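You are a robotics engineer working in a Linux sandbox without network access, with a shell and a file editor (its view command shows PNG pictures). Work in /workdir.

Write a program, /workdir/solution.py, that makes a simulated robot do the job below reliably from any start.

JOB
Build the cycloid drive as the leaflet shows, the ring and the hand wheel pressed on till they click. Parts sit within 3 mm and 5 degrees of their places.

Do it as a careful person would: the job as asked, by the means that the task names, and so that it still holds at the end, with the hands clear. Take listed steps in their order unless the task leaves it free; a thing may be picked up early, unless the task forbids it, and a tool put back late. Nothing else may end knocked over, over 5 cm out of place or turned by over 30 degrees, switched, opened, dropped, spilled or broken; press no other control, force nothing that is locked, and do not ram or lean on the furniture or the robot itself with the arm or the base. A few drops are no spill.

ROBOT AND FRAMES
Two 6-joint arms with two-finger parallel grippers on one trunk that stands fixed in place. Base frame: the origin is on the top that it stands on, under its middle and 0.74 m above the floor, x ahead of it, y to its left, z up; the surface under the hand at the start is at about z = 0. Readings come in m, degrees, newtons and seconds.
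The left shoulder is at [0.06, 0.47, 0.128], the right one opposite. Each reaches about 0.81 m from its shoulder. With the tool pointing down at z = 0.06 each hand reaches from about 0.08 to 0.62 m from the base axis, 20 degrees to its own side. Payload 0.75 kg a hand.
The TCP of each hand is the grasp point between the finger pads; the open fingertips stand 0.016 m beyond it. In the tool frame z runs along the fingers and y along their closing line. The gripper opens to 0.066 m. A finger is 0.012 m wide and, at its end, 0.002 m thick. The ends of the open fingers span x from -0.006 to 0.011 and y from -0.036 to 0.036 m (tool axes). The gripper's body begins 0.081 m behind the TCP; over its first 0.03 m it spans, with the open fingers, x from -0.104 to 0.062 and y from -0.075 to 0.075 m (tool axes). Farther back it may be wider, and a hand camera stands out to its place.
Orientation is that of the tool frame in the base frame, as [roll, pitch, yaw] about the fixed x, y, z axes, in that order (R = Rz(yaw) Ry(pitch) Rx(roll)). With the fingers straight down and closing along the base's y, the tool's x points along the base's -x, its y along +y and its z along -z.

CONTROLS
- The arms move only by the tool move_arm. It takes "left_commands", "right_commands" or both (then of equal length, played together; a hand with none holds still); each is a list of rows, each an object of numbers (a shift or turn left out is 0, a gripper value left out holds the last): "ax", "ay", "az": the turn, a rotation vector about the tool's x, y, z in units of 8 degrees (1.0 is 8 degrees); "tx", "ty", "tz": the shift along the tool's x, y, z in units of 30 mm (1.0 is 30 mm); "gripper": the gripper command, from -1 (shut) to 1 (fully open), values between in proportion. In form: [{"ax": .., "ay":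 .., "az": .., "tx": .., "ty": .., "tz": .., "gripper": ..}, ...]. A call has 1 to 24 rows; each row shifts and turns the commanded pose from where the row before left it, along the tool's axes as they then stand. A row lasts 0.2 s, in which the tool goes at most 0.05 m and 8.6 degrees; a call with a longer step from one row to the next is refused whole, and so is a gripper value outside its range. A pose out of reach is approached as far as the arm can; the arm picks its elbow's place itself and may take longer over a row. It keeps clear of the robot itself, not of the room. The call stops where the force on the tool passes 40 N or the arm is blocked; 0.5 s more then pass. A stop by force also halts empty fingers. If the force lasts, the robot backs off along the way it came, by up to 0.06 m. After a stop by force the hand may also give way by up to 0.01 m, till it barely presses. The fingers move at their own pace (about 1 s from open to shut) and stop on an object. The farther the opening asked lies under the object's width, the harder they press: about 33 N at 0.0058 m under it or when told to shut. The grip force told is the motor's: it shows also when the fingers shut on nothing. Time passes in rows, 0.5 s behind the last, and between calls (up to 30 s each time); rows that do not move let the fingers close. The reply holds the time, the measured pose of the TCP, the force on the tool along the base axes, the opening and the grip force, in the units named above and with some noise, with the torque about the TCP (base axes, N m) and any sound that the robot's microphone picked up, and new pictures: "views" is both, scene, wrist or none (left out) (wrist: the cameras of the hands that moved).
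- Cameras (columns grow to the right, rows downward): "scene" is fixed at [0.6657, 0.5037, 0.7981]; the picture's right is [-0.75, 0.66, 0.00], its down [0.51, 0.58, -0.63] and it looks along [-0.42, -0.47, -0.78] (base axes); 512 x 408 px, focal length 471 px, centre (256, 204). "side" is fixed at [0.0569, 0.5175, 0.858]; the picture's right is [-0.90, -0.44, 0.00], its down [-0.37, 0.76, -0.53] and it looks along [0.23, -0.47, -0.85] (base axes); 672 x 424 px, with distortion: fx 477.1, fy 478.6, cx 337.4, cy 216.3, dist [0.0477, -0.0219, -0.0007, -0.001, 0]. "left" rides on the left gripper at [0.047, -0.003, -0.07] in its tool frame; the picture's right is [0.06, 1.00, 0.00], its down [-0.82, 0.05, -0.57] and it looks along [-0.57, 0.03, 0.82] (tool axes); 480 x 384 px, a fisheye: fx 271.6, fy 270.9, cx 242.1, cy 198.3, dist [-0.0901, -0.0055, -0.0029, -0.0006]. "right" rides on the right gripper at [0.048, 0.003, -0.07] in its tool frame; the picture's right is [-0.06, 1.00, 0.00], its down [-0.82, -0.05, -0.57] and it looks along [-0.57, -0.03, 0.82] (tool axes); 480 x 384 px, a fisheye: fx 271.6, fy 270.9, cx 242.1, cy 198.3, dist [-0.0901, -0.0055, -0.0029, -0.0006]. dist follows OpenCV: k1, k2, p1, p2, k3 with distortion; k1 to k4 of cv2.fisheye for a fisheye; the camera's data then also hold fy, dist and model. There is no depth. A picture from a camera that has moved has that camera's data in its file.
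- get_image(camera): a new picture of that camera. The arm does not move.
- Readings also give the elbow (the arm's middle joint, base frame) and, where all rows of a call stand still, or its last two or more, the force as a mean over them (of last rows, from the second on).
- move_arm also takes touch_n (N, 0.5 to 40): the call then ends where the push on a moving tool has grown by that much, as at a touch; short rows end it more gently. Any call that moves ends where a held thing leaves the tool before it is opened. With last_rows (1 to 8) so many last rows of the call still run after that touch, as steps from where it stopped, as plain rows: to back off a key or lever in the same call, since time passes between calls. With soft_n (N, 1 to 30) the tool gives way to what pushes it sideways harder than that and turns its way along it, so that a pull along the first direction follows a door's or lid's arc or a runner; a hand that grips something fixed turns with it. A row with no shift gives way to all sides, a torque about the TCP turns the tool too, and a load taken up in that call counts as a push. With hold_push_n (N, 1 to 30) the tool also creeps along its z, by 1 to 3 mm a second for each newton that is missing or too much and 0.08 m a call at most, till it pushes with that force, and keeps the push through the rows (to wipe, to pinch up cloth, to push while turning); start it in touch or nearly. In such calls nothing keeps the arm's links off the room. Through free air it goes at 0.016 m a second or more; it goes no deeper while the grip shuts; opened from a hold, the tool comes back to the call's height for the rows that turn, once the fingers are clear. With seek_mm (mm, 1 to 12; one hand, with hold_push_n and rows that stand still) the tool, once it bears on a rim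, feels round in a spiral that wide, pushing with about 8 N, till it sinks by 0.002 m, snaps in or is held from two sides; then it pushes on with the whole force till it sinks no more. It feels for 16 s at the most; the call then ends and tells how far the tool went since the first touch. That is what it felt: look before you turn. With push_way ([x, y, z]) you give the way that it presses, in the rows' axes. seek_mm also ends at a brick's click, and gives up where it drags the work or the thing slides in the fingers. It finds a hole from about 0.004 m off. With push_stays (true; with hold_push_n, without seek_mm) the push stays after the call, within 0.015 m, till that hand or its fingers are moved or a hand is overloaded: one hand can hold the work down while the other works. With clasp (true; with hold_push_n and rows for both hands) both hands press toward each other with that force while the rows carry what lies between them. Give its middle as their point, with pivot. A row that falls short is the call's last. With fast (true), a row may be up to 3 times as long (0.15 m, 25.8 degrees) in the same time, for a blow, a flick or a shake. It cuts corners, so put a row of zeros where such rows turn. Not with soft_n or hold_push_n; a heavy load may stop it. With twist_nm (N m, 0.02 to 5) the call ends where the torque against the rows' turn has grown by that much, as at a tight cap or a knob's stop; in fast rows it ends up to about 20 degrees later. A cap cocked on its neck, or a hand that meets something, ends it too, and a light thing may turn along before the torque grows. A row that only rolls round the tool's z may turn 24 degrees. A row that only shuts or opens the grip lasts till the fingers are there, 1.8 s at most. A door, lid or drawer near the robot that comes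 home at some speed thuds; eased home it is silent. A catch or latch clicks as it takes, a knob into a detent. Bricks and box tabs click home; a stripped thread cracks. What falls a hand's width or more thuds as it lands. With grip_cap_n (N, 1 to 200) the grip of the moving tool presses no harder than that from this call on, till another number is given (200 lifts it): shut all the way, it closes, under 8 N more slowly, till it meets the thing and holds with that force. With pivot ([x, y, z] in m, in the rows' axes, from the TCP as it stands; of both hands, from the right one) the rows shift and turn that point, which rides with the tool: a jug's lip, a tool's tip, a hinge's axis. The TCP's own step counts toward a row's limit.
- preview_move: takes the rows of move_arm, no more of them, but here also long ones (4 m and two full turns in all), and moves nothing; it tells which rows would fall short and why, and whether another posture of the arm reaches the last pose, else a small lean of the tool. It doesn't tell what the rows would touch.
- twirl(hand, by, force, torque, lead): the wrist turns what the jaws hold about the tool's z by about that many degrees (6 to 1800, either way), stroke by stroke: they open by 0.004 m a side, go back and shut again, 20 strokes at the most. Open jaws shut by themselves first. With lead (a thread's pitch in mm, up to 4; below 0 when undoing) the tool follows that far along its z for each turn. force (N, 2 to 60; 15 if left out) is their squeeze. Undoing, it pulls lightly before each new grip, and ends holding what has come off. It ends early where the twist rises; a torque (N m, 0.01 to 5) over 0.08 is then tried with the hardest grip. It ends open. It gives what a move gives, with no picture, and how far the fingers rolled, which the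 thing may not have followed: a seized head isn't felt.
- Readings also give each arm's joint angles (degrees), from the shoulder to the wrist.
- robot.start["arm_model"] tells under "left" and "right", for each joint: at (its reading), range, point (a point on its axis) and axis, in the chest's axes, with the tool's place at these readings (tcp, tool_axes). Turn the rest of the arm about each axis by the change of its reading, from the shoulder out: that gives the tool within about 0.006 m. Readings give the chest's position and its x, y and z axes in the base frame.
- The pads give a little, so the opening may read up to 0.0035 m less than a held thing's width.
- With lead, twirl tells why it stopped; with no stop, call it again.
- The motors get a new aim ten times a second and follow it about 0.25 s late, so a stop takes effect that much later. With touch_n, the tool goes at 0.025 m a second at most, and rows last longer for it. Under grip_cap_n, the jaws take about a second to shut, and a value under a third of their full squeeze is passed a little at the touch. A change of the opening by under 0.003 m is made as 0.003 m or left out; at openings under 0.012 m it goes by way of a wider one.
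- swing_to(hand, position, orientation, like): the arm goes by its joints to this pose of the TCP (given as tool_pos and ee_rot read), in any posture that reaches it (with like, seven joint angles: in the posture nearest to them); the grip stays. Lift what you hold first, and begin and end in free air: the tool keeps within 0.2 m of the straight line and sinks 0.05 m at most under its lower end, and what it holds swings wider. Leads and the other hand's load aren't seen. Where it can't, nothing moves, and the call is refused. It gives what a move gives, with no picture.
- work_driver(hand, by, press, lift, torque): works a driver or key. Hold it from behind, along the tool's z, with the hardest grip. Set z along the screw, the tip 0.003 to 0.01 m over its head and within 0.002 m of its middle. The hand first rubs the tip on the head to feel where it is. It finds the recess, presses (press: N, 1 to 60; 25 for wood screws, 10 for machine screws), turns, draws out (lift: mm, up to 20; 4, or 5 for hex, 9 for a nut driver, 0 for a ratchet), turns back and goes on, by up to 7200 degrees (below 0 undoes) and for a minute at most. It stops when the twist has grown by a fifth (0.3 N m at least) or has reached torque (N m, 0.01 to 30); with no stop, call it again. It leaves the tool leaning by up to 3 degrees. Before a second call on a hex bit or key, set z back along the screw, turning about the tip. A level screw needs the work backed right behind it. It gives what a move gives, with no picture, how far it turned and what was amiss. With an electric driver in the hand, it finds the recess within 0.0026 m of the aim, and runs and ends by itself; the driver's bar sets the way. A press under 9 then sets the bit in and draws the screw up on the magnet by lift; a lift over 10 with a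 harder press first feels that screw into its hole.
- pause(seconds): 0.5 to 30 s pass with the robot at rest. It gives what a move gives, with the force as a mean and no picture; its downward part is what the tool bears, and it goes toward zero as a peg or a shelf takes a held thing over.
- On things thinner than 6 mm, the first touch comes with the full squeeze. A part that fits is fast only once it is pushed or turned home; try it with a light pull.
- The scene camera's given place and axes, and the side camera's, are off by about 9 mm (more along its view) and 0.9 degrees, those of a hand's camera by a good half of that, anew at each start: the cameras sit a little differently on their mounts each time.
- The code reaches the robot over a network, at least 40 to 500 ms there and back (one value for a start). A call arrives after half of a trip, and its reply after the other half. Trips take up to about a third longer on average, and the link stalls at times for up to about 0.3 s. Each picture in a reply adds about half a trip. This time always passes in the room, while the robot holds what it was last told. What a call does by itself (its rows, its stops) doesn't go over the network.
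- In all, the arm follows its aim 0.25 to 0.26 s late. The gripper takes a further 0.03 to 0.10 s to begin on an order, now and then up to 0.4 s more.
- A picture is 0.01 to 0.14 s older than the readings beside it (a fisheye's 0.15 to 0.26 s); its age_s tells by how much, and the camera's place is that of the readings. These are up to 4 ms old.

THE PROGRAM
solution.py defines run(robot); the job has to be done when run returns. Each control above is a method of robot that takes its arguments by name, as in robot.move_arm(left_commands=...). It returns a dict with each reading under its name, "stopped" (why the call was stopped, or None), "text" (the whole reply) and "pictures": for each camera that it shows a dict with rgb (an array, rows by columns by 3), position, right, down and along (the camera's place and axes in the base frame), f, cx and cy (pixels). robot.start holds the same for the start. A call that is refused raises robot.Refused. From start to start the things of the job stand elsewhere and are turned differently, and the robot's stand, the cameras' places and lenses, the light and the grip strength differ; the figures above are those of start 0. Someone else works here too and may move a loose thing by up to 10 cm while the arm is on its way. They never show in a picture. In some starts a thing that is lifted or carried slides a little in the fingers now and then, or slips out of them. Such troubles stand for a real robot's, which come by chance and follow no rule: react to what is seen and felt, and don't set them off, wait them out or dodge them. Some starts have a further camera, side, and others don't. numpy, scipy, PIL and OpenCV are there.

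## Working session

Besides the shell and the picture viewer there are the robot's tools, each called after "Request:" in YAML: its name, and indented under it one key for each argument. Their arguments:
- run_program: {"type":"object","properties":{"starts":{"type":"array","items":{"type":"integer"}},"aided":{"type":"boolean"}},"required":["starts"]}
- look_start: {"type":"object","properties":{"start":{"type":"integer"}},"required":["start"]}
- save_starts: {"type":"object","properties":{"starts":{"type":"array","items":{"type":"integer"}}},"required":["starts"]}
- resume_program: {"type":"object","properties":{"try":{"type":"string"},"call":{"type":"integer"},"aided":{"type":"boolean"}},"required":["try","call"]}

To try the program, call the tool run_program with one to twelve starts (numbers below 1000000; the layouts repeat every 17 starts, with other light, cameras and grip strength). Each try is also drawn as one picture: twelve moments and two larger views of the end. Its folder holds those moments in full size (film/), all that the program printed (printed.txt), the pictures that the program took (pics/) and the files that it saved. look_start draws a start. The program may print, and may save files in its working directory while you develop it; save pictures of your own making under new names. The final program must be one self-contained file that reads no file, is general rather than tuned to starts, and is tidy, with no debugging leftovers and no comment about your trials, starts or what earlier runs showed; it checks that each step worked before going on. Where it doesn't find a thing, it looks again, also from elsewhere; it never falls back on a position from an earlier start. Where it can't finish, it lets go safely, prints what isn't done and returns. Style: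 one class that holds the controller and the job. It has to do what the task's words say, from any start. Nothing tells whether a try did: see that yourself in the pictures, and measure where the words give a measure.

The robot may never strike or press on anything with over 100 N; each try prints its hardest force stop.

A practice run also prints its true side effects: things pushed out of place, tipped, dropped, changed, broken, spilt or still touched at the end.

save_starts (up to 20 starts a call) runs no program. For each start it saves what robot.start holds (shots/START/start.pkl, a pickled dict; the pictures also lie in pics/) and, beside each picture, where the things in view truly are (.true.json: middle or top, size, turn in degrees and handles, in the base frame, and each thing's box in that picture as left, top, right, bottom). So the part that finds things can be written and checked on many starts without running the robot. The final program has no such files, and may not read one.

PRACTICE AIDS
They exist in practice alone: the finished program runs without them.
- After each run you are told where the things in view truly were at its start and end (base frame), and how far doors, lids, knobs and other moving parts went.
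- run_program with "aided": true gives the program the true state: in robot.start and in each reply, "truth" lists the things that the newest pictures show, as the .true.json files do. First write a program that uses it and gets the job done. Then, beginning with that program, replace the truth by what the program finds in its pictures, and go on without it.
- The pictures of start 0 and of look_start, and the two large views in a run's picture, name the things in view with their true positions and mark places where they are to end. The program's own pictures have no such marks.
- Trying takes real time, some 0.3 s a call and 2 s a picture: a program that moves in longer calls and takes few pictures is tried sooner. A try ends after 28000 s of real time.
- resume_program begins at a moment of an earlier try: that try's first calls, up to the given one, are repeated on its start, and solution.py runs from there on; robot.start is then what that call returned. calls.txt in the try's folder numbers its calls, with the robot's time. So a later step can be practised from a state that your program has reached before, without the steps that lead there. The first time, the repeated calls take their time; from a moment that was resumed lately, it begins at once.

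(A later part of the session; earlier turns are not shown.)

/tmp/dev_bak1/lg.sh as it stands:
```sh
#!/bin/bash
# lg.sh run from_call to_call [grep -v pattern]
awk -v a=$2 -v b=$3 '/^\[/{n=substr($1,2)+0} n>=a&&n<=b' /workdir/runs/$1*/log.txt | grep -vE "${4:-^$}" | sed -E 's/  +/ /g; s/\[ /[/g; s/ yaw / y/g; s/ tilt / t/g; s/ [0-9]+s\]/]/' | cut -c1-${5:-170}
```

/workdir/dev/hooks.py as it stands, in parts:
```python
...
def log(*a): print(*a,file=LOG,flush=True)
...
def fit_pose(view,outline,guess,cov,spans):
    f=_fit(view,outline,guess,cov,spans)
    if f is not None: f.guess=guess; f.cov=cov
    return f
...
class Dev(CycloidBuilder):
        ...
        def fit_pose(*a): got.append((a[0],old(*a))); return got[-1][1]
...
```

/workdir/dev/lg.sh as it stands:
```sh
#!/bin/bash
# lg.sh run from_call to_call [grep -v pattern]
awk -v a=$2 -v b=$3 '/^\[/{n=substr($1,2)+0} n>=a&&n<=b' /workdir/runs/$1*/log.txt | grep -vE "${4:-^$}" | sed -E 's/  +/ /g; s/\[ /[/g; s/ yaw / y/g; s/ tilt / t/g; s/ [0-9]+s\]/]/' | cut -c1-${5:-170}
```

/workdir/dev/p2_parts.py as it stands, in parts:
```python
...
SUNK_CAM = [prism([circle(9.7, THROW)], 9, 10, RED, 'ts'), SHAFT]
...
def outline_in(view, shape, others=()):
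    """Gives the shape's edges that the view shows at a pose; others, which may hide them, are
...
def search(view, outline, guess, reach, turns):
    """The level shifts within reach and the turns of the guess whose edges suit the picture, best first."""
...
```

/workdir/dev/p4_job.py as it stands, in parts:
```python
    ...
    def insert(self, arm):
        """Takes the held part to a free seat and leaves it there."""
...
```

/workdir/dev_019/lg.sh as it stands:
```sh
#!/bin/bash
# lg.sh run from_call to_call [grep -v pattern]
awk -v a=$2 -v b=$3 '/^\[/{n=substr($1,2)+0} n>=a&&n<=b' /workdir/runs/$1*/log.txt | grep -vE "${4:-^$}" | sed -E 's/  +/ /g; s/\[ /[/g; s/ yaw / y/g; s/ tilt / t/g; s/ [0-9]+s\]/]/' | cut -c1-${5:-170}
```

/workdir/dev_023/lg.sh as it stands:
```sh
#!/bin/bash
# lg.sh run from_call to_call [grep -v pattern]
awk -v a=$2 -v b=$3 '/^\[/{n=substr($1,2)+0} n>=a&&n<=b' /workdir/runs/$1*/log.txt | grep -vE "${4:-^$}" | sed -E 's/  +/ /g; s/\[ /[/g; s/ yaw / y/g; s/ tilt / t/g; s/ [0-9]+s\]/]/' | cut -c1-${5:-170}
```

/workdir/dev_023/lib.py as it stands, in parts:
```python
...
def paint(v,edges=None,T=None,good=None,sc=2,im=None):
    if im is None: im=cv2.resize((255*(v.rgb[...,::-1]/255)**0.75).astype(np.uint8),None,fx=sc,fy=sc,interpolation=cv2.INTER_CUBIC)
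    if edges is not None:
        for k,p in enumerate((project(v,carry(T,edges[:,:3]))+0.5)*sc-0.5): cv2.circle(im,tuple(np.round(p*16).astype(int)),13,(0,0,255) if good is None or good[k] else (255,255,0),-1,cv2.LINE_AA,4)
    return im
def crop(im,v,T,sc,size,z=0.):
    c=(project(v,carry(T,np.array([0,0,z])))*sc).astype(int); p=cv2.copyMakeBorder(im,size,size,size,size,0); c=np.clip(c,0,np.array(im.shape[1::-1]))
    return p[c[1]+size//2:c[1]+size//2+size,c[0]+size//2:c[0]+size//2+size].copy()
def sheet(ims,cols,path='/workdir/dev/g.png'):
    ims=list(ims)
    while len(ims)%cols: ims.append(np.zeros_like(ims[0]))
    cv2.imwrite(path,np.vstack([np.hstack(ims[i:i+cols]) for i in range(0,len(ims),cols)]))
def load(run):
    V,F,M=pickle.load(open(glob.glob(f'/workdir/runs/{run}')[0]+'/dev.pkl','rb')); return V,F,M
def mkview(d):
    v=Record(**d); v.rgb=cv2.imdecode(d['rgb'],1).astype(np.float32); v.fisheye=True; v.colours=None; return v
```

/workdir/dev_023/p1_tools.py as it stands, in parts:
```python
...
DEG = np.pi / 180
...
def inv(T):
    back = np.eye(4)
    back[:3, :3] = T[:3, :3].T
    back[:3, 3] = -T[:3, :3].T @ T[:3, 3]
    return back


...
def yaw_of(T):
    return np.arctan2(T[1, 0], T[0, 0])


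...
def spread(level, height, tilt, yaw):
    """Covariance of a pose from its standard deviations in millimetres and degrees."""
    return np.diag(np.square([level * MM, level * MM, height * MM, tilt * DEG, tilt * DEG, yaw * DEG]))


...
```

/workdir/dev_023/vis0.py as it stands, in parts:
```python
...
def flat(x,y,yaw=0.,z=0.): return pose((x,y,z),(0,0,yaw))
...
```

```bash
cd /workdir; cat > dev/t14.py <<'E'
import re,glob,sys
for pat in sys.argv[1:]:
  for run in sorted(glob.glob(f'runs/{pat}_start*')):
    L=open(run+'/log.txt').read().split('\n'); o=[]; by=None; on=False; last=''
    for l in L:
        m=re.search(r'base TRUE \[[^]]*\] yaw (\S+)',l)
        if m: by=float(m.group(1))
        w=lambda y,p=360:'%+d'%((float(y)-by+p/2)%p-p/2)
        if 'TURNBACK cam' in l: last=l.split()[-1]
        if 'DONE disc' in l: y=re.findall(r'yaw (\S+)',l); o.append('last %5s disc %s cam %s'%(last,w(y[0],60),w(y[1]))); on=True
        if not on: continue
        m=re.search(r'PICK flange (\w+).*lean (\d+)',l)
        if m: o.append(m.group(1)[0]+m.group(2))
        m=re.search(r'held flange.*\] yaw (\S+) tilt \S+ TRUE.*yaw (\S+) tilt (\S+)',l)
        if m: held='held est %+.1f true %s t%s'%((float(m.group(1))-by+60)%120-60,w(m.group(2),120),m.group(3))
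        m=re.search(r'lower flange push \d: (\[[^]]*\]).*yaw (\S+)',l)
        if m: low=held+' '+re.sub(' +',' ',m.group(1))+' cam '+w(m.group(2))
        m=re.search(r'INSPECT flange .*yaw (\S+)',l)
        if m: fy=m.group(1)
        if 'DONE flange' in l: y=re.findall(r'yaw (\S+)',l); o.append(low+' => flange %s (%s) cam %s'%(w(y[0],120),fy,w(y[1]))); break
    print(run[-3:],' '.join(o))
E
python3 dev/t14.py 022 024; dev/lg.sh 024_start156 0 2000 | grep -B12 -A1 CAMTURN | cut -c1-150
```

```text
133 last       disc +0 cam +1 r0 held est +0.1 true +0 t1 [ 1.08 -0.03 -2.72] cam +1 => flange -1 (-0.4) cam +1
134 last       disc -1 cam +0 r7 held est +0.0 true +0 t0 [ 0.77 0.63 -7. ] cam +0 => flange -1 (-1.1) cam +1
135 last       disc +0 cam -1 r14 held est -0.4 true +0 t1 [-0.89 0.19 -6.35] cam -1 => flange -1 (-1.1) cam -3
136 last       disc -1 cam +0 r0 held est -0.9 true +0 t0 [-0.78 0.29 -5.63] cam +0 => flange -2 (-1.0) cam +1
137 last       disc -1 cam +0 r7 held est +0.3 true +0 t0 [-0. -0.06 -6.92] cam +0 => flange -1 (-0.6) cam +0
138 last       disc -1 cam -1 r7 held est -0.5 true +0 t1 [ 0.35 0.25 -4.69] cam -2 => flange +0 (0.2) cam -2
139 last       disc +4 cam -1 r7 held est -1.0 true -1 t1 [-0.65 -0.02 -5.98] cam -2 => flange +3 (2.8) cam -3
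140 last       disc +0 cam +2 r0 held est -0.4 true +0 t1 [ 0.47 -0.26 -4.98] cam +2 => flange +2 (1.6) cam +4
141 last       disc +1 cam -3 r7 held est -0.2 true +1 t1 [-0.73 -0.57 -5.9 ] cam -1 => flange +2 (1.3) cam -3
142 last       disc +0 cam +0 r0 held est +1.0 true +2 t4 [ 0.67 0.02 -7.28] cam +0 => flange +2 (1.2) cam -1
143 last       disc +0 cam +2 r14 held est -0.3 true +0 t1 [ 1.56 0.08 -3.56] cam +3 => flange -1 (-0.7) cam +3
144 last       disc +2 cam +0 r14 held est +0.0 true +0 t1 [-0.31 0.04 -3.01] cam +0 => flange +2 (1.6) cam +0
145 last   5.5 disc +1 cam +2 r0 held est -0.4 true +1 t1 [-0.46 -0.54 -5.6 ] cam +2 => flange -1 (-1.5) cam +1
146 last  -8.7 disc +0 cam +0 r7 r7 r14 held est -0.8 true +0 t1 [-0.69 0.18 -6.1 ] cam -1 => flange -1 (-0.3) cam -2
147 last   8.0 disc -1 cam +0 r0 held est -0.6 true +0 t1 [-0.13 0.02 -6.74] cam +0 => flange +0 (0.7) cam +3
148 last  -2.5 disc -1 cam +0 r0 held est +0.3 true +0 t1 [ 1.85 -0.29 -4.29] cam +0 => flange -3 (-3.1) cam -1
149 last   4.7 disc +0 cam +1 r7 held est -0.4 true +0 t1 [-0.32 0.76 -4.79] cam +1 => flange +3 (3.2) cam +0
150 last   5.2 disc +0 cam +1 r0 held est +0.4 true +0 t0 [-0.83 -0.21 -7.91] cam +1 => flange +2 (2.2) cam +3
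151 last  -1.3 disc -1 cam -1 r7 held est -0.1 true +0 t1 [-0.43 0.14 -4.93] cam +0 => flange +0 (0.9) cam +0
152 last  -2.3 disc +0 cam -1 r14 held est -0.7 true +0 t1 [-0.01 -0.1 -5.66] cam -1 => flange +0 (-0.6) cam -1
153 last  -3.5 disc -1 cam +0 r0 r7 held est -0.8 true +0 t1 [ 0.65 0.46 -4.43] cam +0 => flange -3 (-2.7) cam -1
154 last   3.4 disc +0 cam -1 r7 held est +0.5 true +0 t1 [ 0.27 0.95 -5.21] cam -1 => flange +0 (0.2) cam -1
155 last   1.1 disc -1 cam -2 r7 held est -0.5 true -1 t2 [-1.25 0.32 -7.81] cam -3 => flange +0 (0.1) cam -3
156 last       disc -1 cam -4 r7 r14 held est -0.9 true +0 t1 [-0.36 -0.53 -8.24] cam -3 => flange -1 (-0.6) cam -2
[465] lower disc push 5: [0.56 -0.09 -8.48] F [1.9, 4.2, 0.0] 
[466] lower disc push 3: [1.11 -0.17 0.28] F [-0.6, -1.0, 1.6] 
[471] fit#145 acc base v115 0.78/269 d [0.11 -0.29 -0.65 -0.2 -0.02 -0.11] [359.1 25.6 -0.7] y150.3 t0.2 TRUE [362. 28. 0.] y151.0 t0
[471] fit#146 insp disc v115 0.93/459 d [-0.62 -0.51 0.84 -0.1 -0.09 -1.18] [355.7 26.6 10.3] y29.1 t0.2 TRUE [359. 29. 10.] y-90.0 t0
[471] INSPECT disc [-0.6 -0.5 0.8] y-1.2 t0.1
[475] fit#147 acc base v116 0.95/286 d [-0.12 0.83 0.8 -0.03 0.07 -0.06] [358.7 24.8 0.8] y150.2 t0.1 TRUE [362. 28. 0.] y151.0 t0
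[475] fit#148 insp disc v116 0.84/425 d [-0.19 -0.38 -0.57 -0. -0.28 -1.28] [355.7 26.1 10.2] y29.0 t0.3 TRUE [359. 29. 10.] y-90.0 t0
[475] INSPECT disc [-0.2 -0.4 -0.6] y-1.3 t0.3
[481] fit#149 acc base v117 0.81/239 d [-0.29 -0.88 1.28 0.14 0.21 0.08] [359.4 25.4 1.3] y150.3 t0.3 TRUE [362. 28. 0.] y151.0 t0
[484] fit#150 acc base v118 0.72/241 d [0.28 0.15 0.22 -0.2 -0.06 -0.02] [359.1 25.5 0.2] y150.3 t0.2 TRUE [362. 28. 0.] y151.0 t0
[487] fit#151 acc base v119 0.72/244 d [0.39 -0.34 0.71 -0.05 -0.03 0.01] [359. 25.9 0.7] y150.3 t0.1 TRUE [362. 28. 0.] y151.0 t0
[490] fit#152 acc base v120 0.83/233 d [-0.27 0.01 -0.37 0.23 -0.03 -0.07] [359.3 25.5 -0.4] y150.2 t0.2 TRUE [362. 28. 0.] y151.0 t0
[490] CAMTURN -0.1 TRUE [360. 29. 10.] y147.0 t0 TRUE [362. 28. 0.] y151.0 t0
[490] DONE disc False TRUE [359. 29. 10.] y-90.0 t0 cam TRUE [360. 29. 10.] y147.0 t0 base TRUE [362. 28. 0.] y151.0 t0
```

```bash
cd /workdir; cat dev/lib.py; cat > dev/cam_data.py <<'E'
import sys,re,glob,pickle; sys.path.insert(0,'dev')
from lib import *
out=[]
for run in sorted(glob.glob('runs/02[124]_start*')):
    V,F,M=load(run[5:]); L=open(run+'/log.txt').read().split('\n')
    for i,l in enumerate(L):
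        m=re.search(r'CAMTURN (\S+) TRUE \[[^]]*\] yaw (\S+).*yaw (\S+)',l)
        if m:
            fs=[]; 
            for k in L[i-1::-1]:
                n=re.search(r'fit#(\d+) acc base',k)
                if not n or len(fs)==4: break
                fs.append(F[int(n.group(1))])
            out.append(dict(run=run[5:],est=float(m.group(1)),true=(float(m.group(2))-float(m.group(3))+180)%360-180,views=[(V[f['view']],f['T']) for f in fs[::-1]]))
pickle.dump(out,open('dev/cam_data.pkl','wb')); print(len(out))
E
python3 dev/cam_data.py; cat > dev/t15.py <<'E'
import sys,pickle; sys.path.insert(0,'dev')
from lib import *
D=pickle.load(open('dev/cam_data.pkl','rb')); ims=[]; E=[]
for d in D:
    ts=[]
    for rec,B in d['views']:
        v=mkview(rec); guess=B@flat(z=0.01)
        fit=fit_pose(v,outline_in(v,SUNK_CAM),guess,spread(1.5,0.2,0.05,20),(7,5,3,2,2))
        ts.append((yaw_of(inv(guess)@fit.T)/DEG,fit.share))
        if d['run'] in sys.argv[1:] and len(ims)<8: ims.append(cv2.rotate(crop(paint(v,fit.edges,fit.T,fit.good,4),v,fit.T,4,400,0.022),cv2.ROTATE_180))
    e=np.array([t-d['true'] for t,s in ts]); E.append(e)
    print(d['run'],d['true'],d['est'],e.round(1),[round(s,2) for t,s in ts])
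A=np.array([e for e in E if len(e)==4]); print('view rms',A.std(),'mean rms',np.sqrt((A.mean(1)**2).mean()),'per view mean',A.mean(0),'sd',A.std(0)); print(np.corrcoef(A.T).round(2))
if ims: sheet(ims,4)
E
python3 dev/t15.py 024_start156 024_start155 | tail -42
```

```text
import pickle,json,glob,sys,time
exec(open('/workdir/dev/p1_tools.py').read()+open('/workdir/dev/p2_parts.py').read())
np.set_printoptions(precision=3,suppress=True,linewidth=170)
NAMES={'drive base':'base','roller':'roller','eccentric cam':'cam','cam bearing':'bearing','lobed disc':'disc','output flange':'flange','pin ring':'ring','hand wheel':'wheel','leaflet':'leaflet'}
def truth_of(s):
    out={}
    for f in glob.glob(f'/workdir/shots/{s%17}/pics/*.true.json'):
        for t in json.load(open(f))['things']:
            if t['name'] in NAMES: out[(NAMES[t['name']],tuple(t['centre']))]=t
    return out
def paint(v,edges=None,T=None,good=None,sc=2,im=None):
    if im is None: im=cv2.resize((255*(v.rgb[...,::-1]/255)**0.75).astype(np.uint8),None,fx=sc,fy=sc,interpolation=cv2.INTER_CUBIC)
    if edges is not None:
        for k,p in enumerate((project(v,carry(T,edges[:,:3]))+0.5)*sc-0.5): cv2.circle(im,tuple(np.round(p*16).astype(int)),13,(0,0,255) if good is None or good[k] else (255,255,0),-1,cv2.LINE_AA,4)
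    return im
def crop(im,v,T,sc,size,z=0.):
    c=(project(v,carry(T,np.array([0,0,z])))*sc).astype(int); p=cv2.copyMakeBorder(im,size,size,size,size,0); c=np.clip(c,0,np.array(im.shape[1::-1]))
    return p[c[1]+size//2:c[1]+size//2+size,c[0]+size//2:c[0]+size//2+size].copy()
def sheet(ims,cols,path='/workdir/dev/g.png'):
    ims=list(ims)
    while len(ims)%cols: ims.append(np.zeros_like(ims[0]))
    cv2.imwrite(path,np.vstack([np.hstack(ims[i:i+cols]) for i in range(0,len(ims),cols)]))
def load(run):
    V,F,M=pickle.load(open(glob.glob(f'/workdir/runs/{run}')[0]+'/dev.pkl','rb')); return V,F,M
def mkview(d):
    v=Record(**d); v.rgb=cv2.imdecode(d['rgb'],1).astype(np.float32); v.fisheye=True; v.colours=None; return v
68
022_start140 6.0 4.1 [-4.4  0.8 -1.3 -2.8] [np.float64(1.0), np.float64(0.98), np.float64(0.93), np.float64(0.96)]
022_start140 2.0 1.5 [-1.3  1.9 -1.6 -1. ] [np.float64(0.98), np.float64(0.96), np.float64(0.76), np.float64(0.96)]
022_start141 -3.0 -0.7 [3.4 1.8 3.3 0.6] [np.float64(1.0), np.float64(0.9), np.float64(1.0), np.float64(0.96)]
022_start142 -8.0 -6.6 [ 1.8  0.9  3.1 -0.2] [np.float64(1.0), np.float64(0.94), np.float64(0.97), np.float64(0.89)]
022_start142 -2.0 -2.1 [-1.9  0.8  1.2 -0.5] [np.float64(1.0), np.float64(0.97), np.float64(0.93), np.float64(0.93)]
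022_start142 0.0 -0.6 [-2.4  0.4  1.6 -2.1] [np.float64(1.0), np.float64(0.99), np.float64(0.84), np.float64(0.94)]
022_start143 -7.0 -6.4 [-1.7  2.3 -1.1  2.9] [np.float64(0.78), np.float64(0.76), np.float64(0.89), np.float64(0.99)]
022_start143 0.0 -1.8 [-2.9 -2.6 -3.2  1.5] [np.float64(0.78), np.float64(0.7), np.float64(0.8), np.float64(0.99)]
022_start143 2.0 0.3 [-2.4 -1.8 -3.3  0.7] [np.float64(1.0), np.float64(0.95), np.float64(0.83), np.float64(0.99)]
022_start144 -9.0 -9.6 [-1.9 -0.8  2.4 -2.2] [np.float64(0.98), np.float64(0.95), np.float64(0.87), np.float64(0.96)]
022_start144 0.0 -0.4 [-1.1  0.5  1.2 -2.1] [np.float64(0.98), np.float64(0.73), np.float64(0.94), np.float64(0.97)]
024_start145 7.0 5.5 [-2.2 -2.  -1.5 -0.4] [np.float64(0.77), np.float64(0.85), np.float64(0.82), np.float64(0.92)]
024_start145 2.0 1.1 [ 0.3 -1.4 -1.  -1.6] [np.float64(0.98), np.float64(0.99), np.float64(0.82), np.float64(0.97)]
024_start146 -8.0 -8.7 [-1.7 -1.1  0.8 -0.6] [np.float64(0.89), np.float64(1.0), np.float64(1.0), np.float64(0.96)]
024_start146 0.0 -0.5 [ 3.5  0.5 -1.6 -4.3] [np.float64(0.83), np.float64(0.94), np.float64(0.94), np.float64(0.89)]
024_start147 9.0 8.0 [-2.4 -0.2 -0.9 -0.3] [np.float64(0.77), np.float64(0.82), np.float64(0.85), np.float64(0.95)]
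024_start147 0.0 0.9 [1.1 1.9 0.  0.6] [np.float64(1.0), np.float64(0.89), np.float64(0.93), np.float64(0.95)]
024_start148 -14.0 -12.2 [3.8 0.4 2.5 0.4] [np.float64(0.72), np.float64(0.76), np.float64(0.89), np.float64(0.87)]
024_start148 -2.0 -2.5 [-1.8  0.2  1.2 -1.7] [np.float64(0.98), np.float64(0.96), np.float64(0.87), np.float64(0.93)]
024_start148 0.0 -0.2 [-1.1  0.4  0.6 -0.6] [np.float64(1.0), np.float64(0.75), np.float64(0.81), np.float64(0.92)]
024_start149 6.0 4.7 [-2.2 -1.2 -1.  -0.6] [np.float64(0.98), np.float64(0.93), np.float64(0.89), np.float64(0.88)]
024_start149 1.0 1.0 [ 0.5  0.7 -1.3  0.2] [np.float64(1.0), np.float64(1.0), np.float64(0.94), np.float64(0.97)]
024_start150 6.0 5.2 [-1.7 -0.5 -0.3 -0.7] [np.float64(0.64), np.float64(0.9), np.float64(0.99), np.float64(0.84)]
024_start150 1.0 -0.0 [-1.2  0.1 -0.8 -2.1] [np.float64(0.7), np.float64(0.76), np.float64(0.83), np.float64(0.89)]
024_start151 -7.0 -5.2 [ 3.   2.3  2.1 -0.1] [np.float64(0.93), np.float64(0.94), np.float64(0.91), np.float64(0.78)]
024_start151 -2.0 -1.3 [ 0.9  1.3  1.2 -0.6] [np.float64(0.89), np.float64(0.92), np.float64(0.93), np.float64(0.93)]
024_start151 -1.0 0.3 [ 1.5  1.6  2.7 -0.6] [np.float64(0.95), np.float64(0.94), np.float64(0.92), np.float64(0.86)]
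024_start152 -3.0 -2.3 [-0.3 -0.2  1.7  1.4] [np.float64(0.98), np.float64(0.99), np.float64(0.86), np.float64(0.88)]
024_start152 -1.0 0.7 [ 2.5 -0.6  2.5  2.3] [np.float64(0.96), np.float64(0.83), np.float64(0.78), np.float64(0.92)]
024_start153 -3.0 -3.5 [-0.8  2.1 -2.8 -0.7] [np.float64(0.91), np.float64(0.99), np.float64(0.79), np.float64(0.97)]
024_start153 0.0 -0.5 [-0.8  1.4 -2.2 -0.3] [np.float64(1.0), np.float64(0.93), np.float64(0.94), np.float64(0.87)]
024_start154 2.0 3.4 [ 1.9  2.2  2.1 -0.8] [np.float64(0.74), np.float64(0.79), np.float64(0.83), np.float64(0.91)]
024_start154 -1.0 0.3 [ 1.4  2.7  2.  -0.9] [np.float64(0.72), np.float64(0.7), np.float64(0.76), np.float64(0.97)]
024_start155 8.0 9.4 [-0.9 -4.1  2.4  8.2] [np.float64(0.77), np.float64(0.94), np.float64(0.89), np.float64(0.93)]
024_start155 -1.0 1.1 [-0.9 -0.2 -0.9 10.5] [np.float64(0.97), np.float64(0.81), np.float64(0.88), np.float64(0.92)]
024_start155 -2.0 -0.7 [-0.2 -2.9 -0.9  9.2] [np.float64(0.93), np.float64(0.8), np.float64(0.92), np.float64(0.88)]
024_start156 -4.0 -0.1 [1.7 2.7 5.4 5.9] [np.float64(0.98), np.float64(0.96), np.float64(0.97), np.float64(0.84)]
view rms 2.226821170610979 mean rms 1.2058504278893223 per view mean [-0.368  0.093  0.321  0.277] sd [1.819 1.777 1.764 3.156]
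[[ 1.    0.44  0.56 -0.03]
 [ 0.44  1.    0.31 -0.33]
 [ 0.56  0.31  1.   -0.06]
 [-0.03 -0.33 -0.06  1.  ]]
```

View /workdir/dev/g.png

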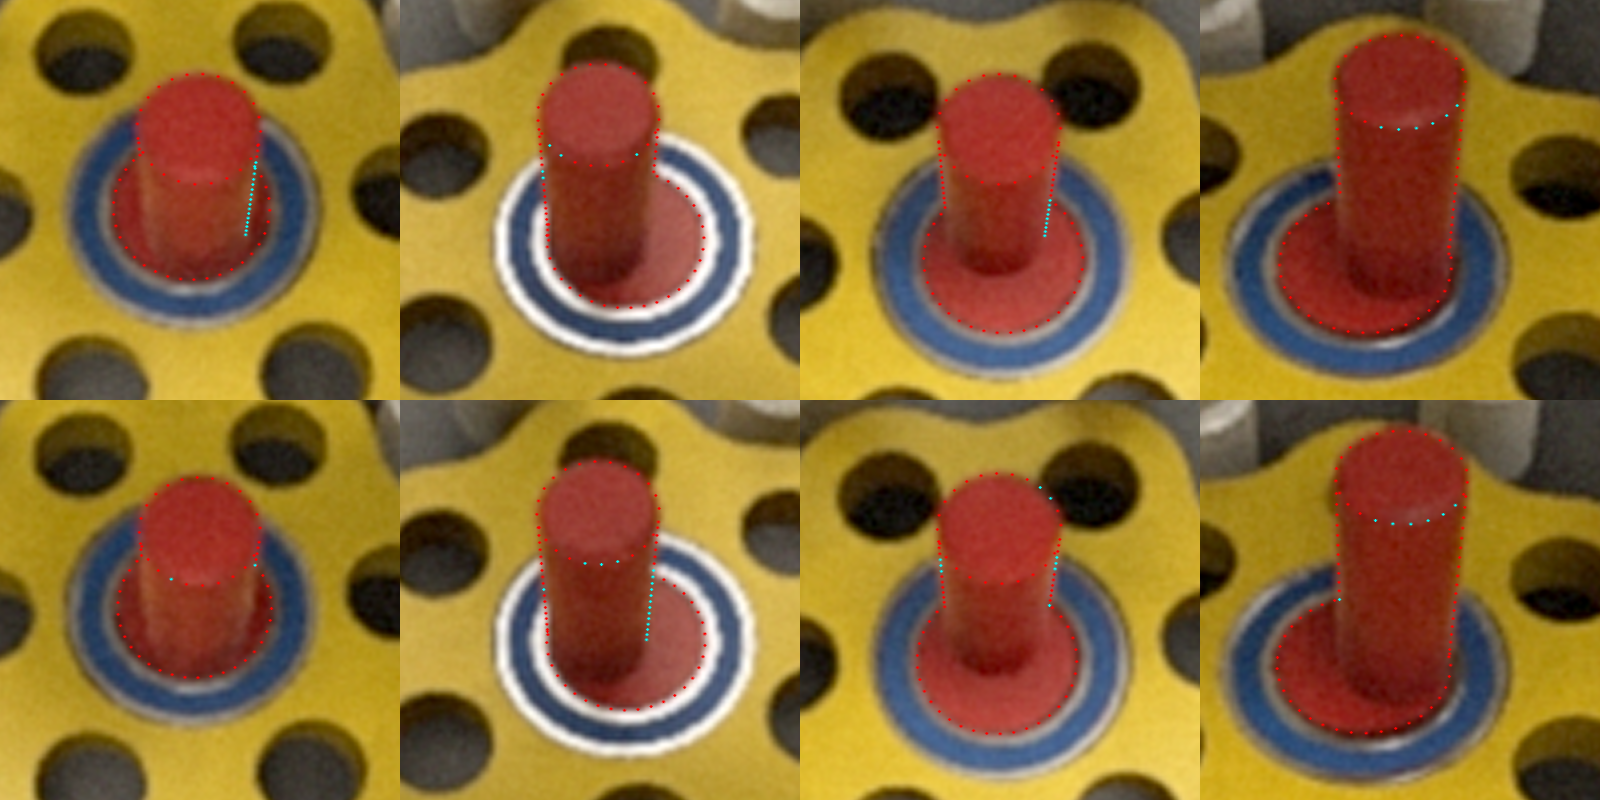

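```bash
cd /workdir; ls; ls dev; wc -l dev/p*.py; cat dev/build.py
```

```text
dev
dev_019
dev_023
log.txt
pics
runs
shots
solution.py
start0
base0.py
basebias.py
basefits.pkl
basefits2.pkl
basefits3.pkl
build.py
cam_data.pkl
cam_data.py
camdata.py
camest.py
camest2.py
camsets.pkl
camtab.py
colours.py
drift.py
drops.py
e1.py
e10.py
e2.py
e3.py
e4.py
e5.py
e6.py
e7.py
e8.py
e9.py
ed.py
errmodel.py
exam_test.py
fitbase.py
fitbase2.py
fitbase3.py
fitfinger.py
fitshape.py
full.py
g.png
g1.png
g2.png
grid.py
hooks.py
insp.py
kin0.py
lg.sh
lib.py
m0.png
m1.png
mont.py
mv.py
p1_tools.py
p2_parts.py
p3_class.py
p4_job.py
pecks.py
plan_test.py
plot.py
sf.py
showlog.py
slips.py
steps.py
survey.py
survey.txt
t1.py
t10.py
t11.py
t12.py
t13.py
t14.py
t15.py
t2.py
t3.py
t4.py
t5.py
t6.py
t7.pkl
t7.py
t8.py
t9.py
vis0.py
   435 dev/p1_tools.py
   332 dev/p2_parts.py
   523 dev/p3_class.py
   617 dev/p4_job.py
    26 dev/pecks.py
    33 dev/plan_test.py
    13 dev/plot.py
  1979 total
import sys,zlib,base64,glob
src=''.join(open(f).read() for f in sorted(glob.glob('/workdir/dev/p[0-9]_*.py')))
if len(sys.argv)>1:
    state=base64.b64encode(zlib.compress(open(sys.argv[2],'rb').read())).decode() if len(sys.argv)>2 else ''
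    src+=open('/workdir/dev/hooks.py').read()+f'STATE={state!r}\n'+open(sys.argv[1]).read()
compile(src,'solution.py','exec'); open('/workdir/solution.py','w').write(src); print(len(src.split('\n')),'lines')
```

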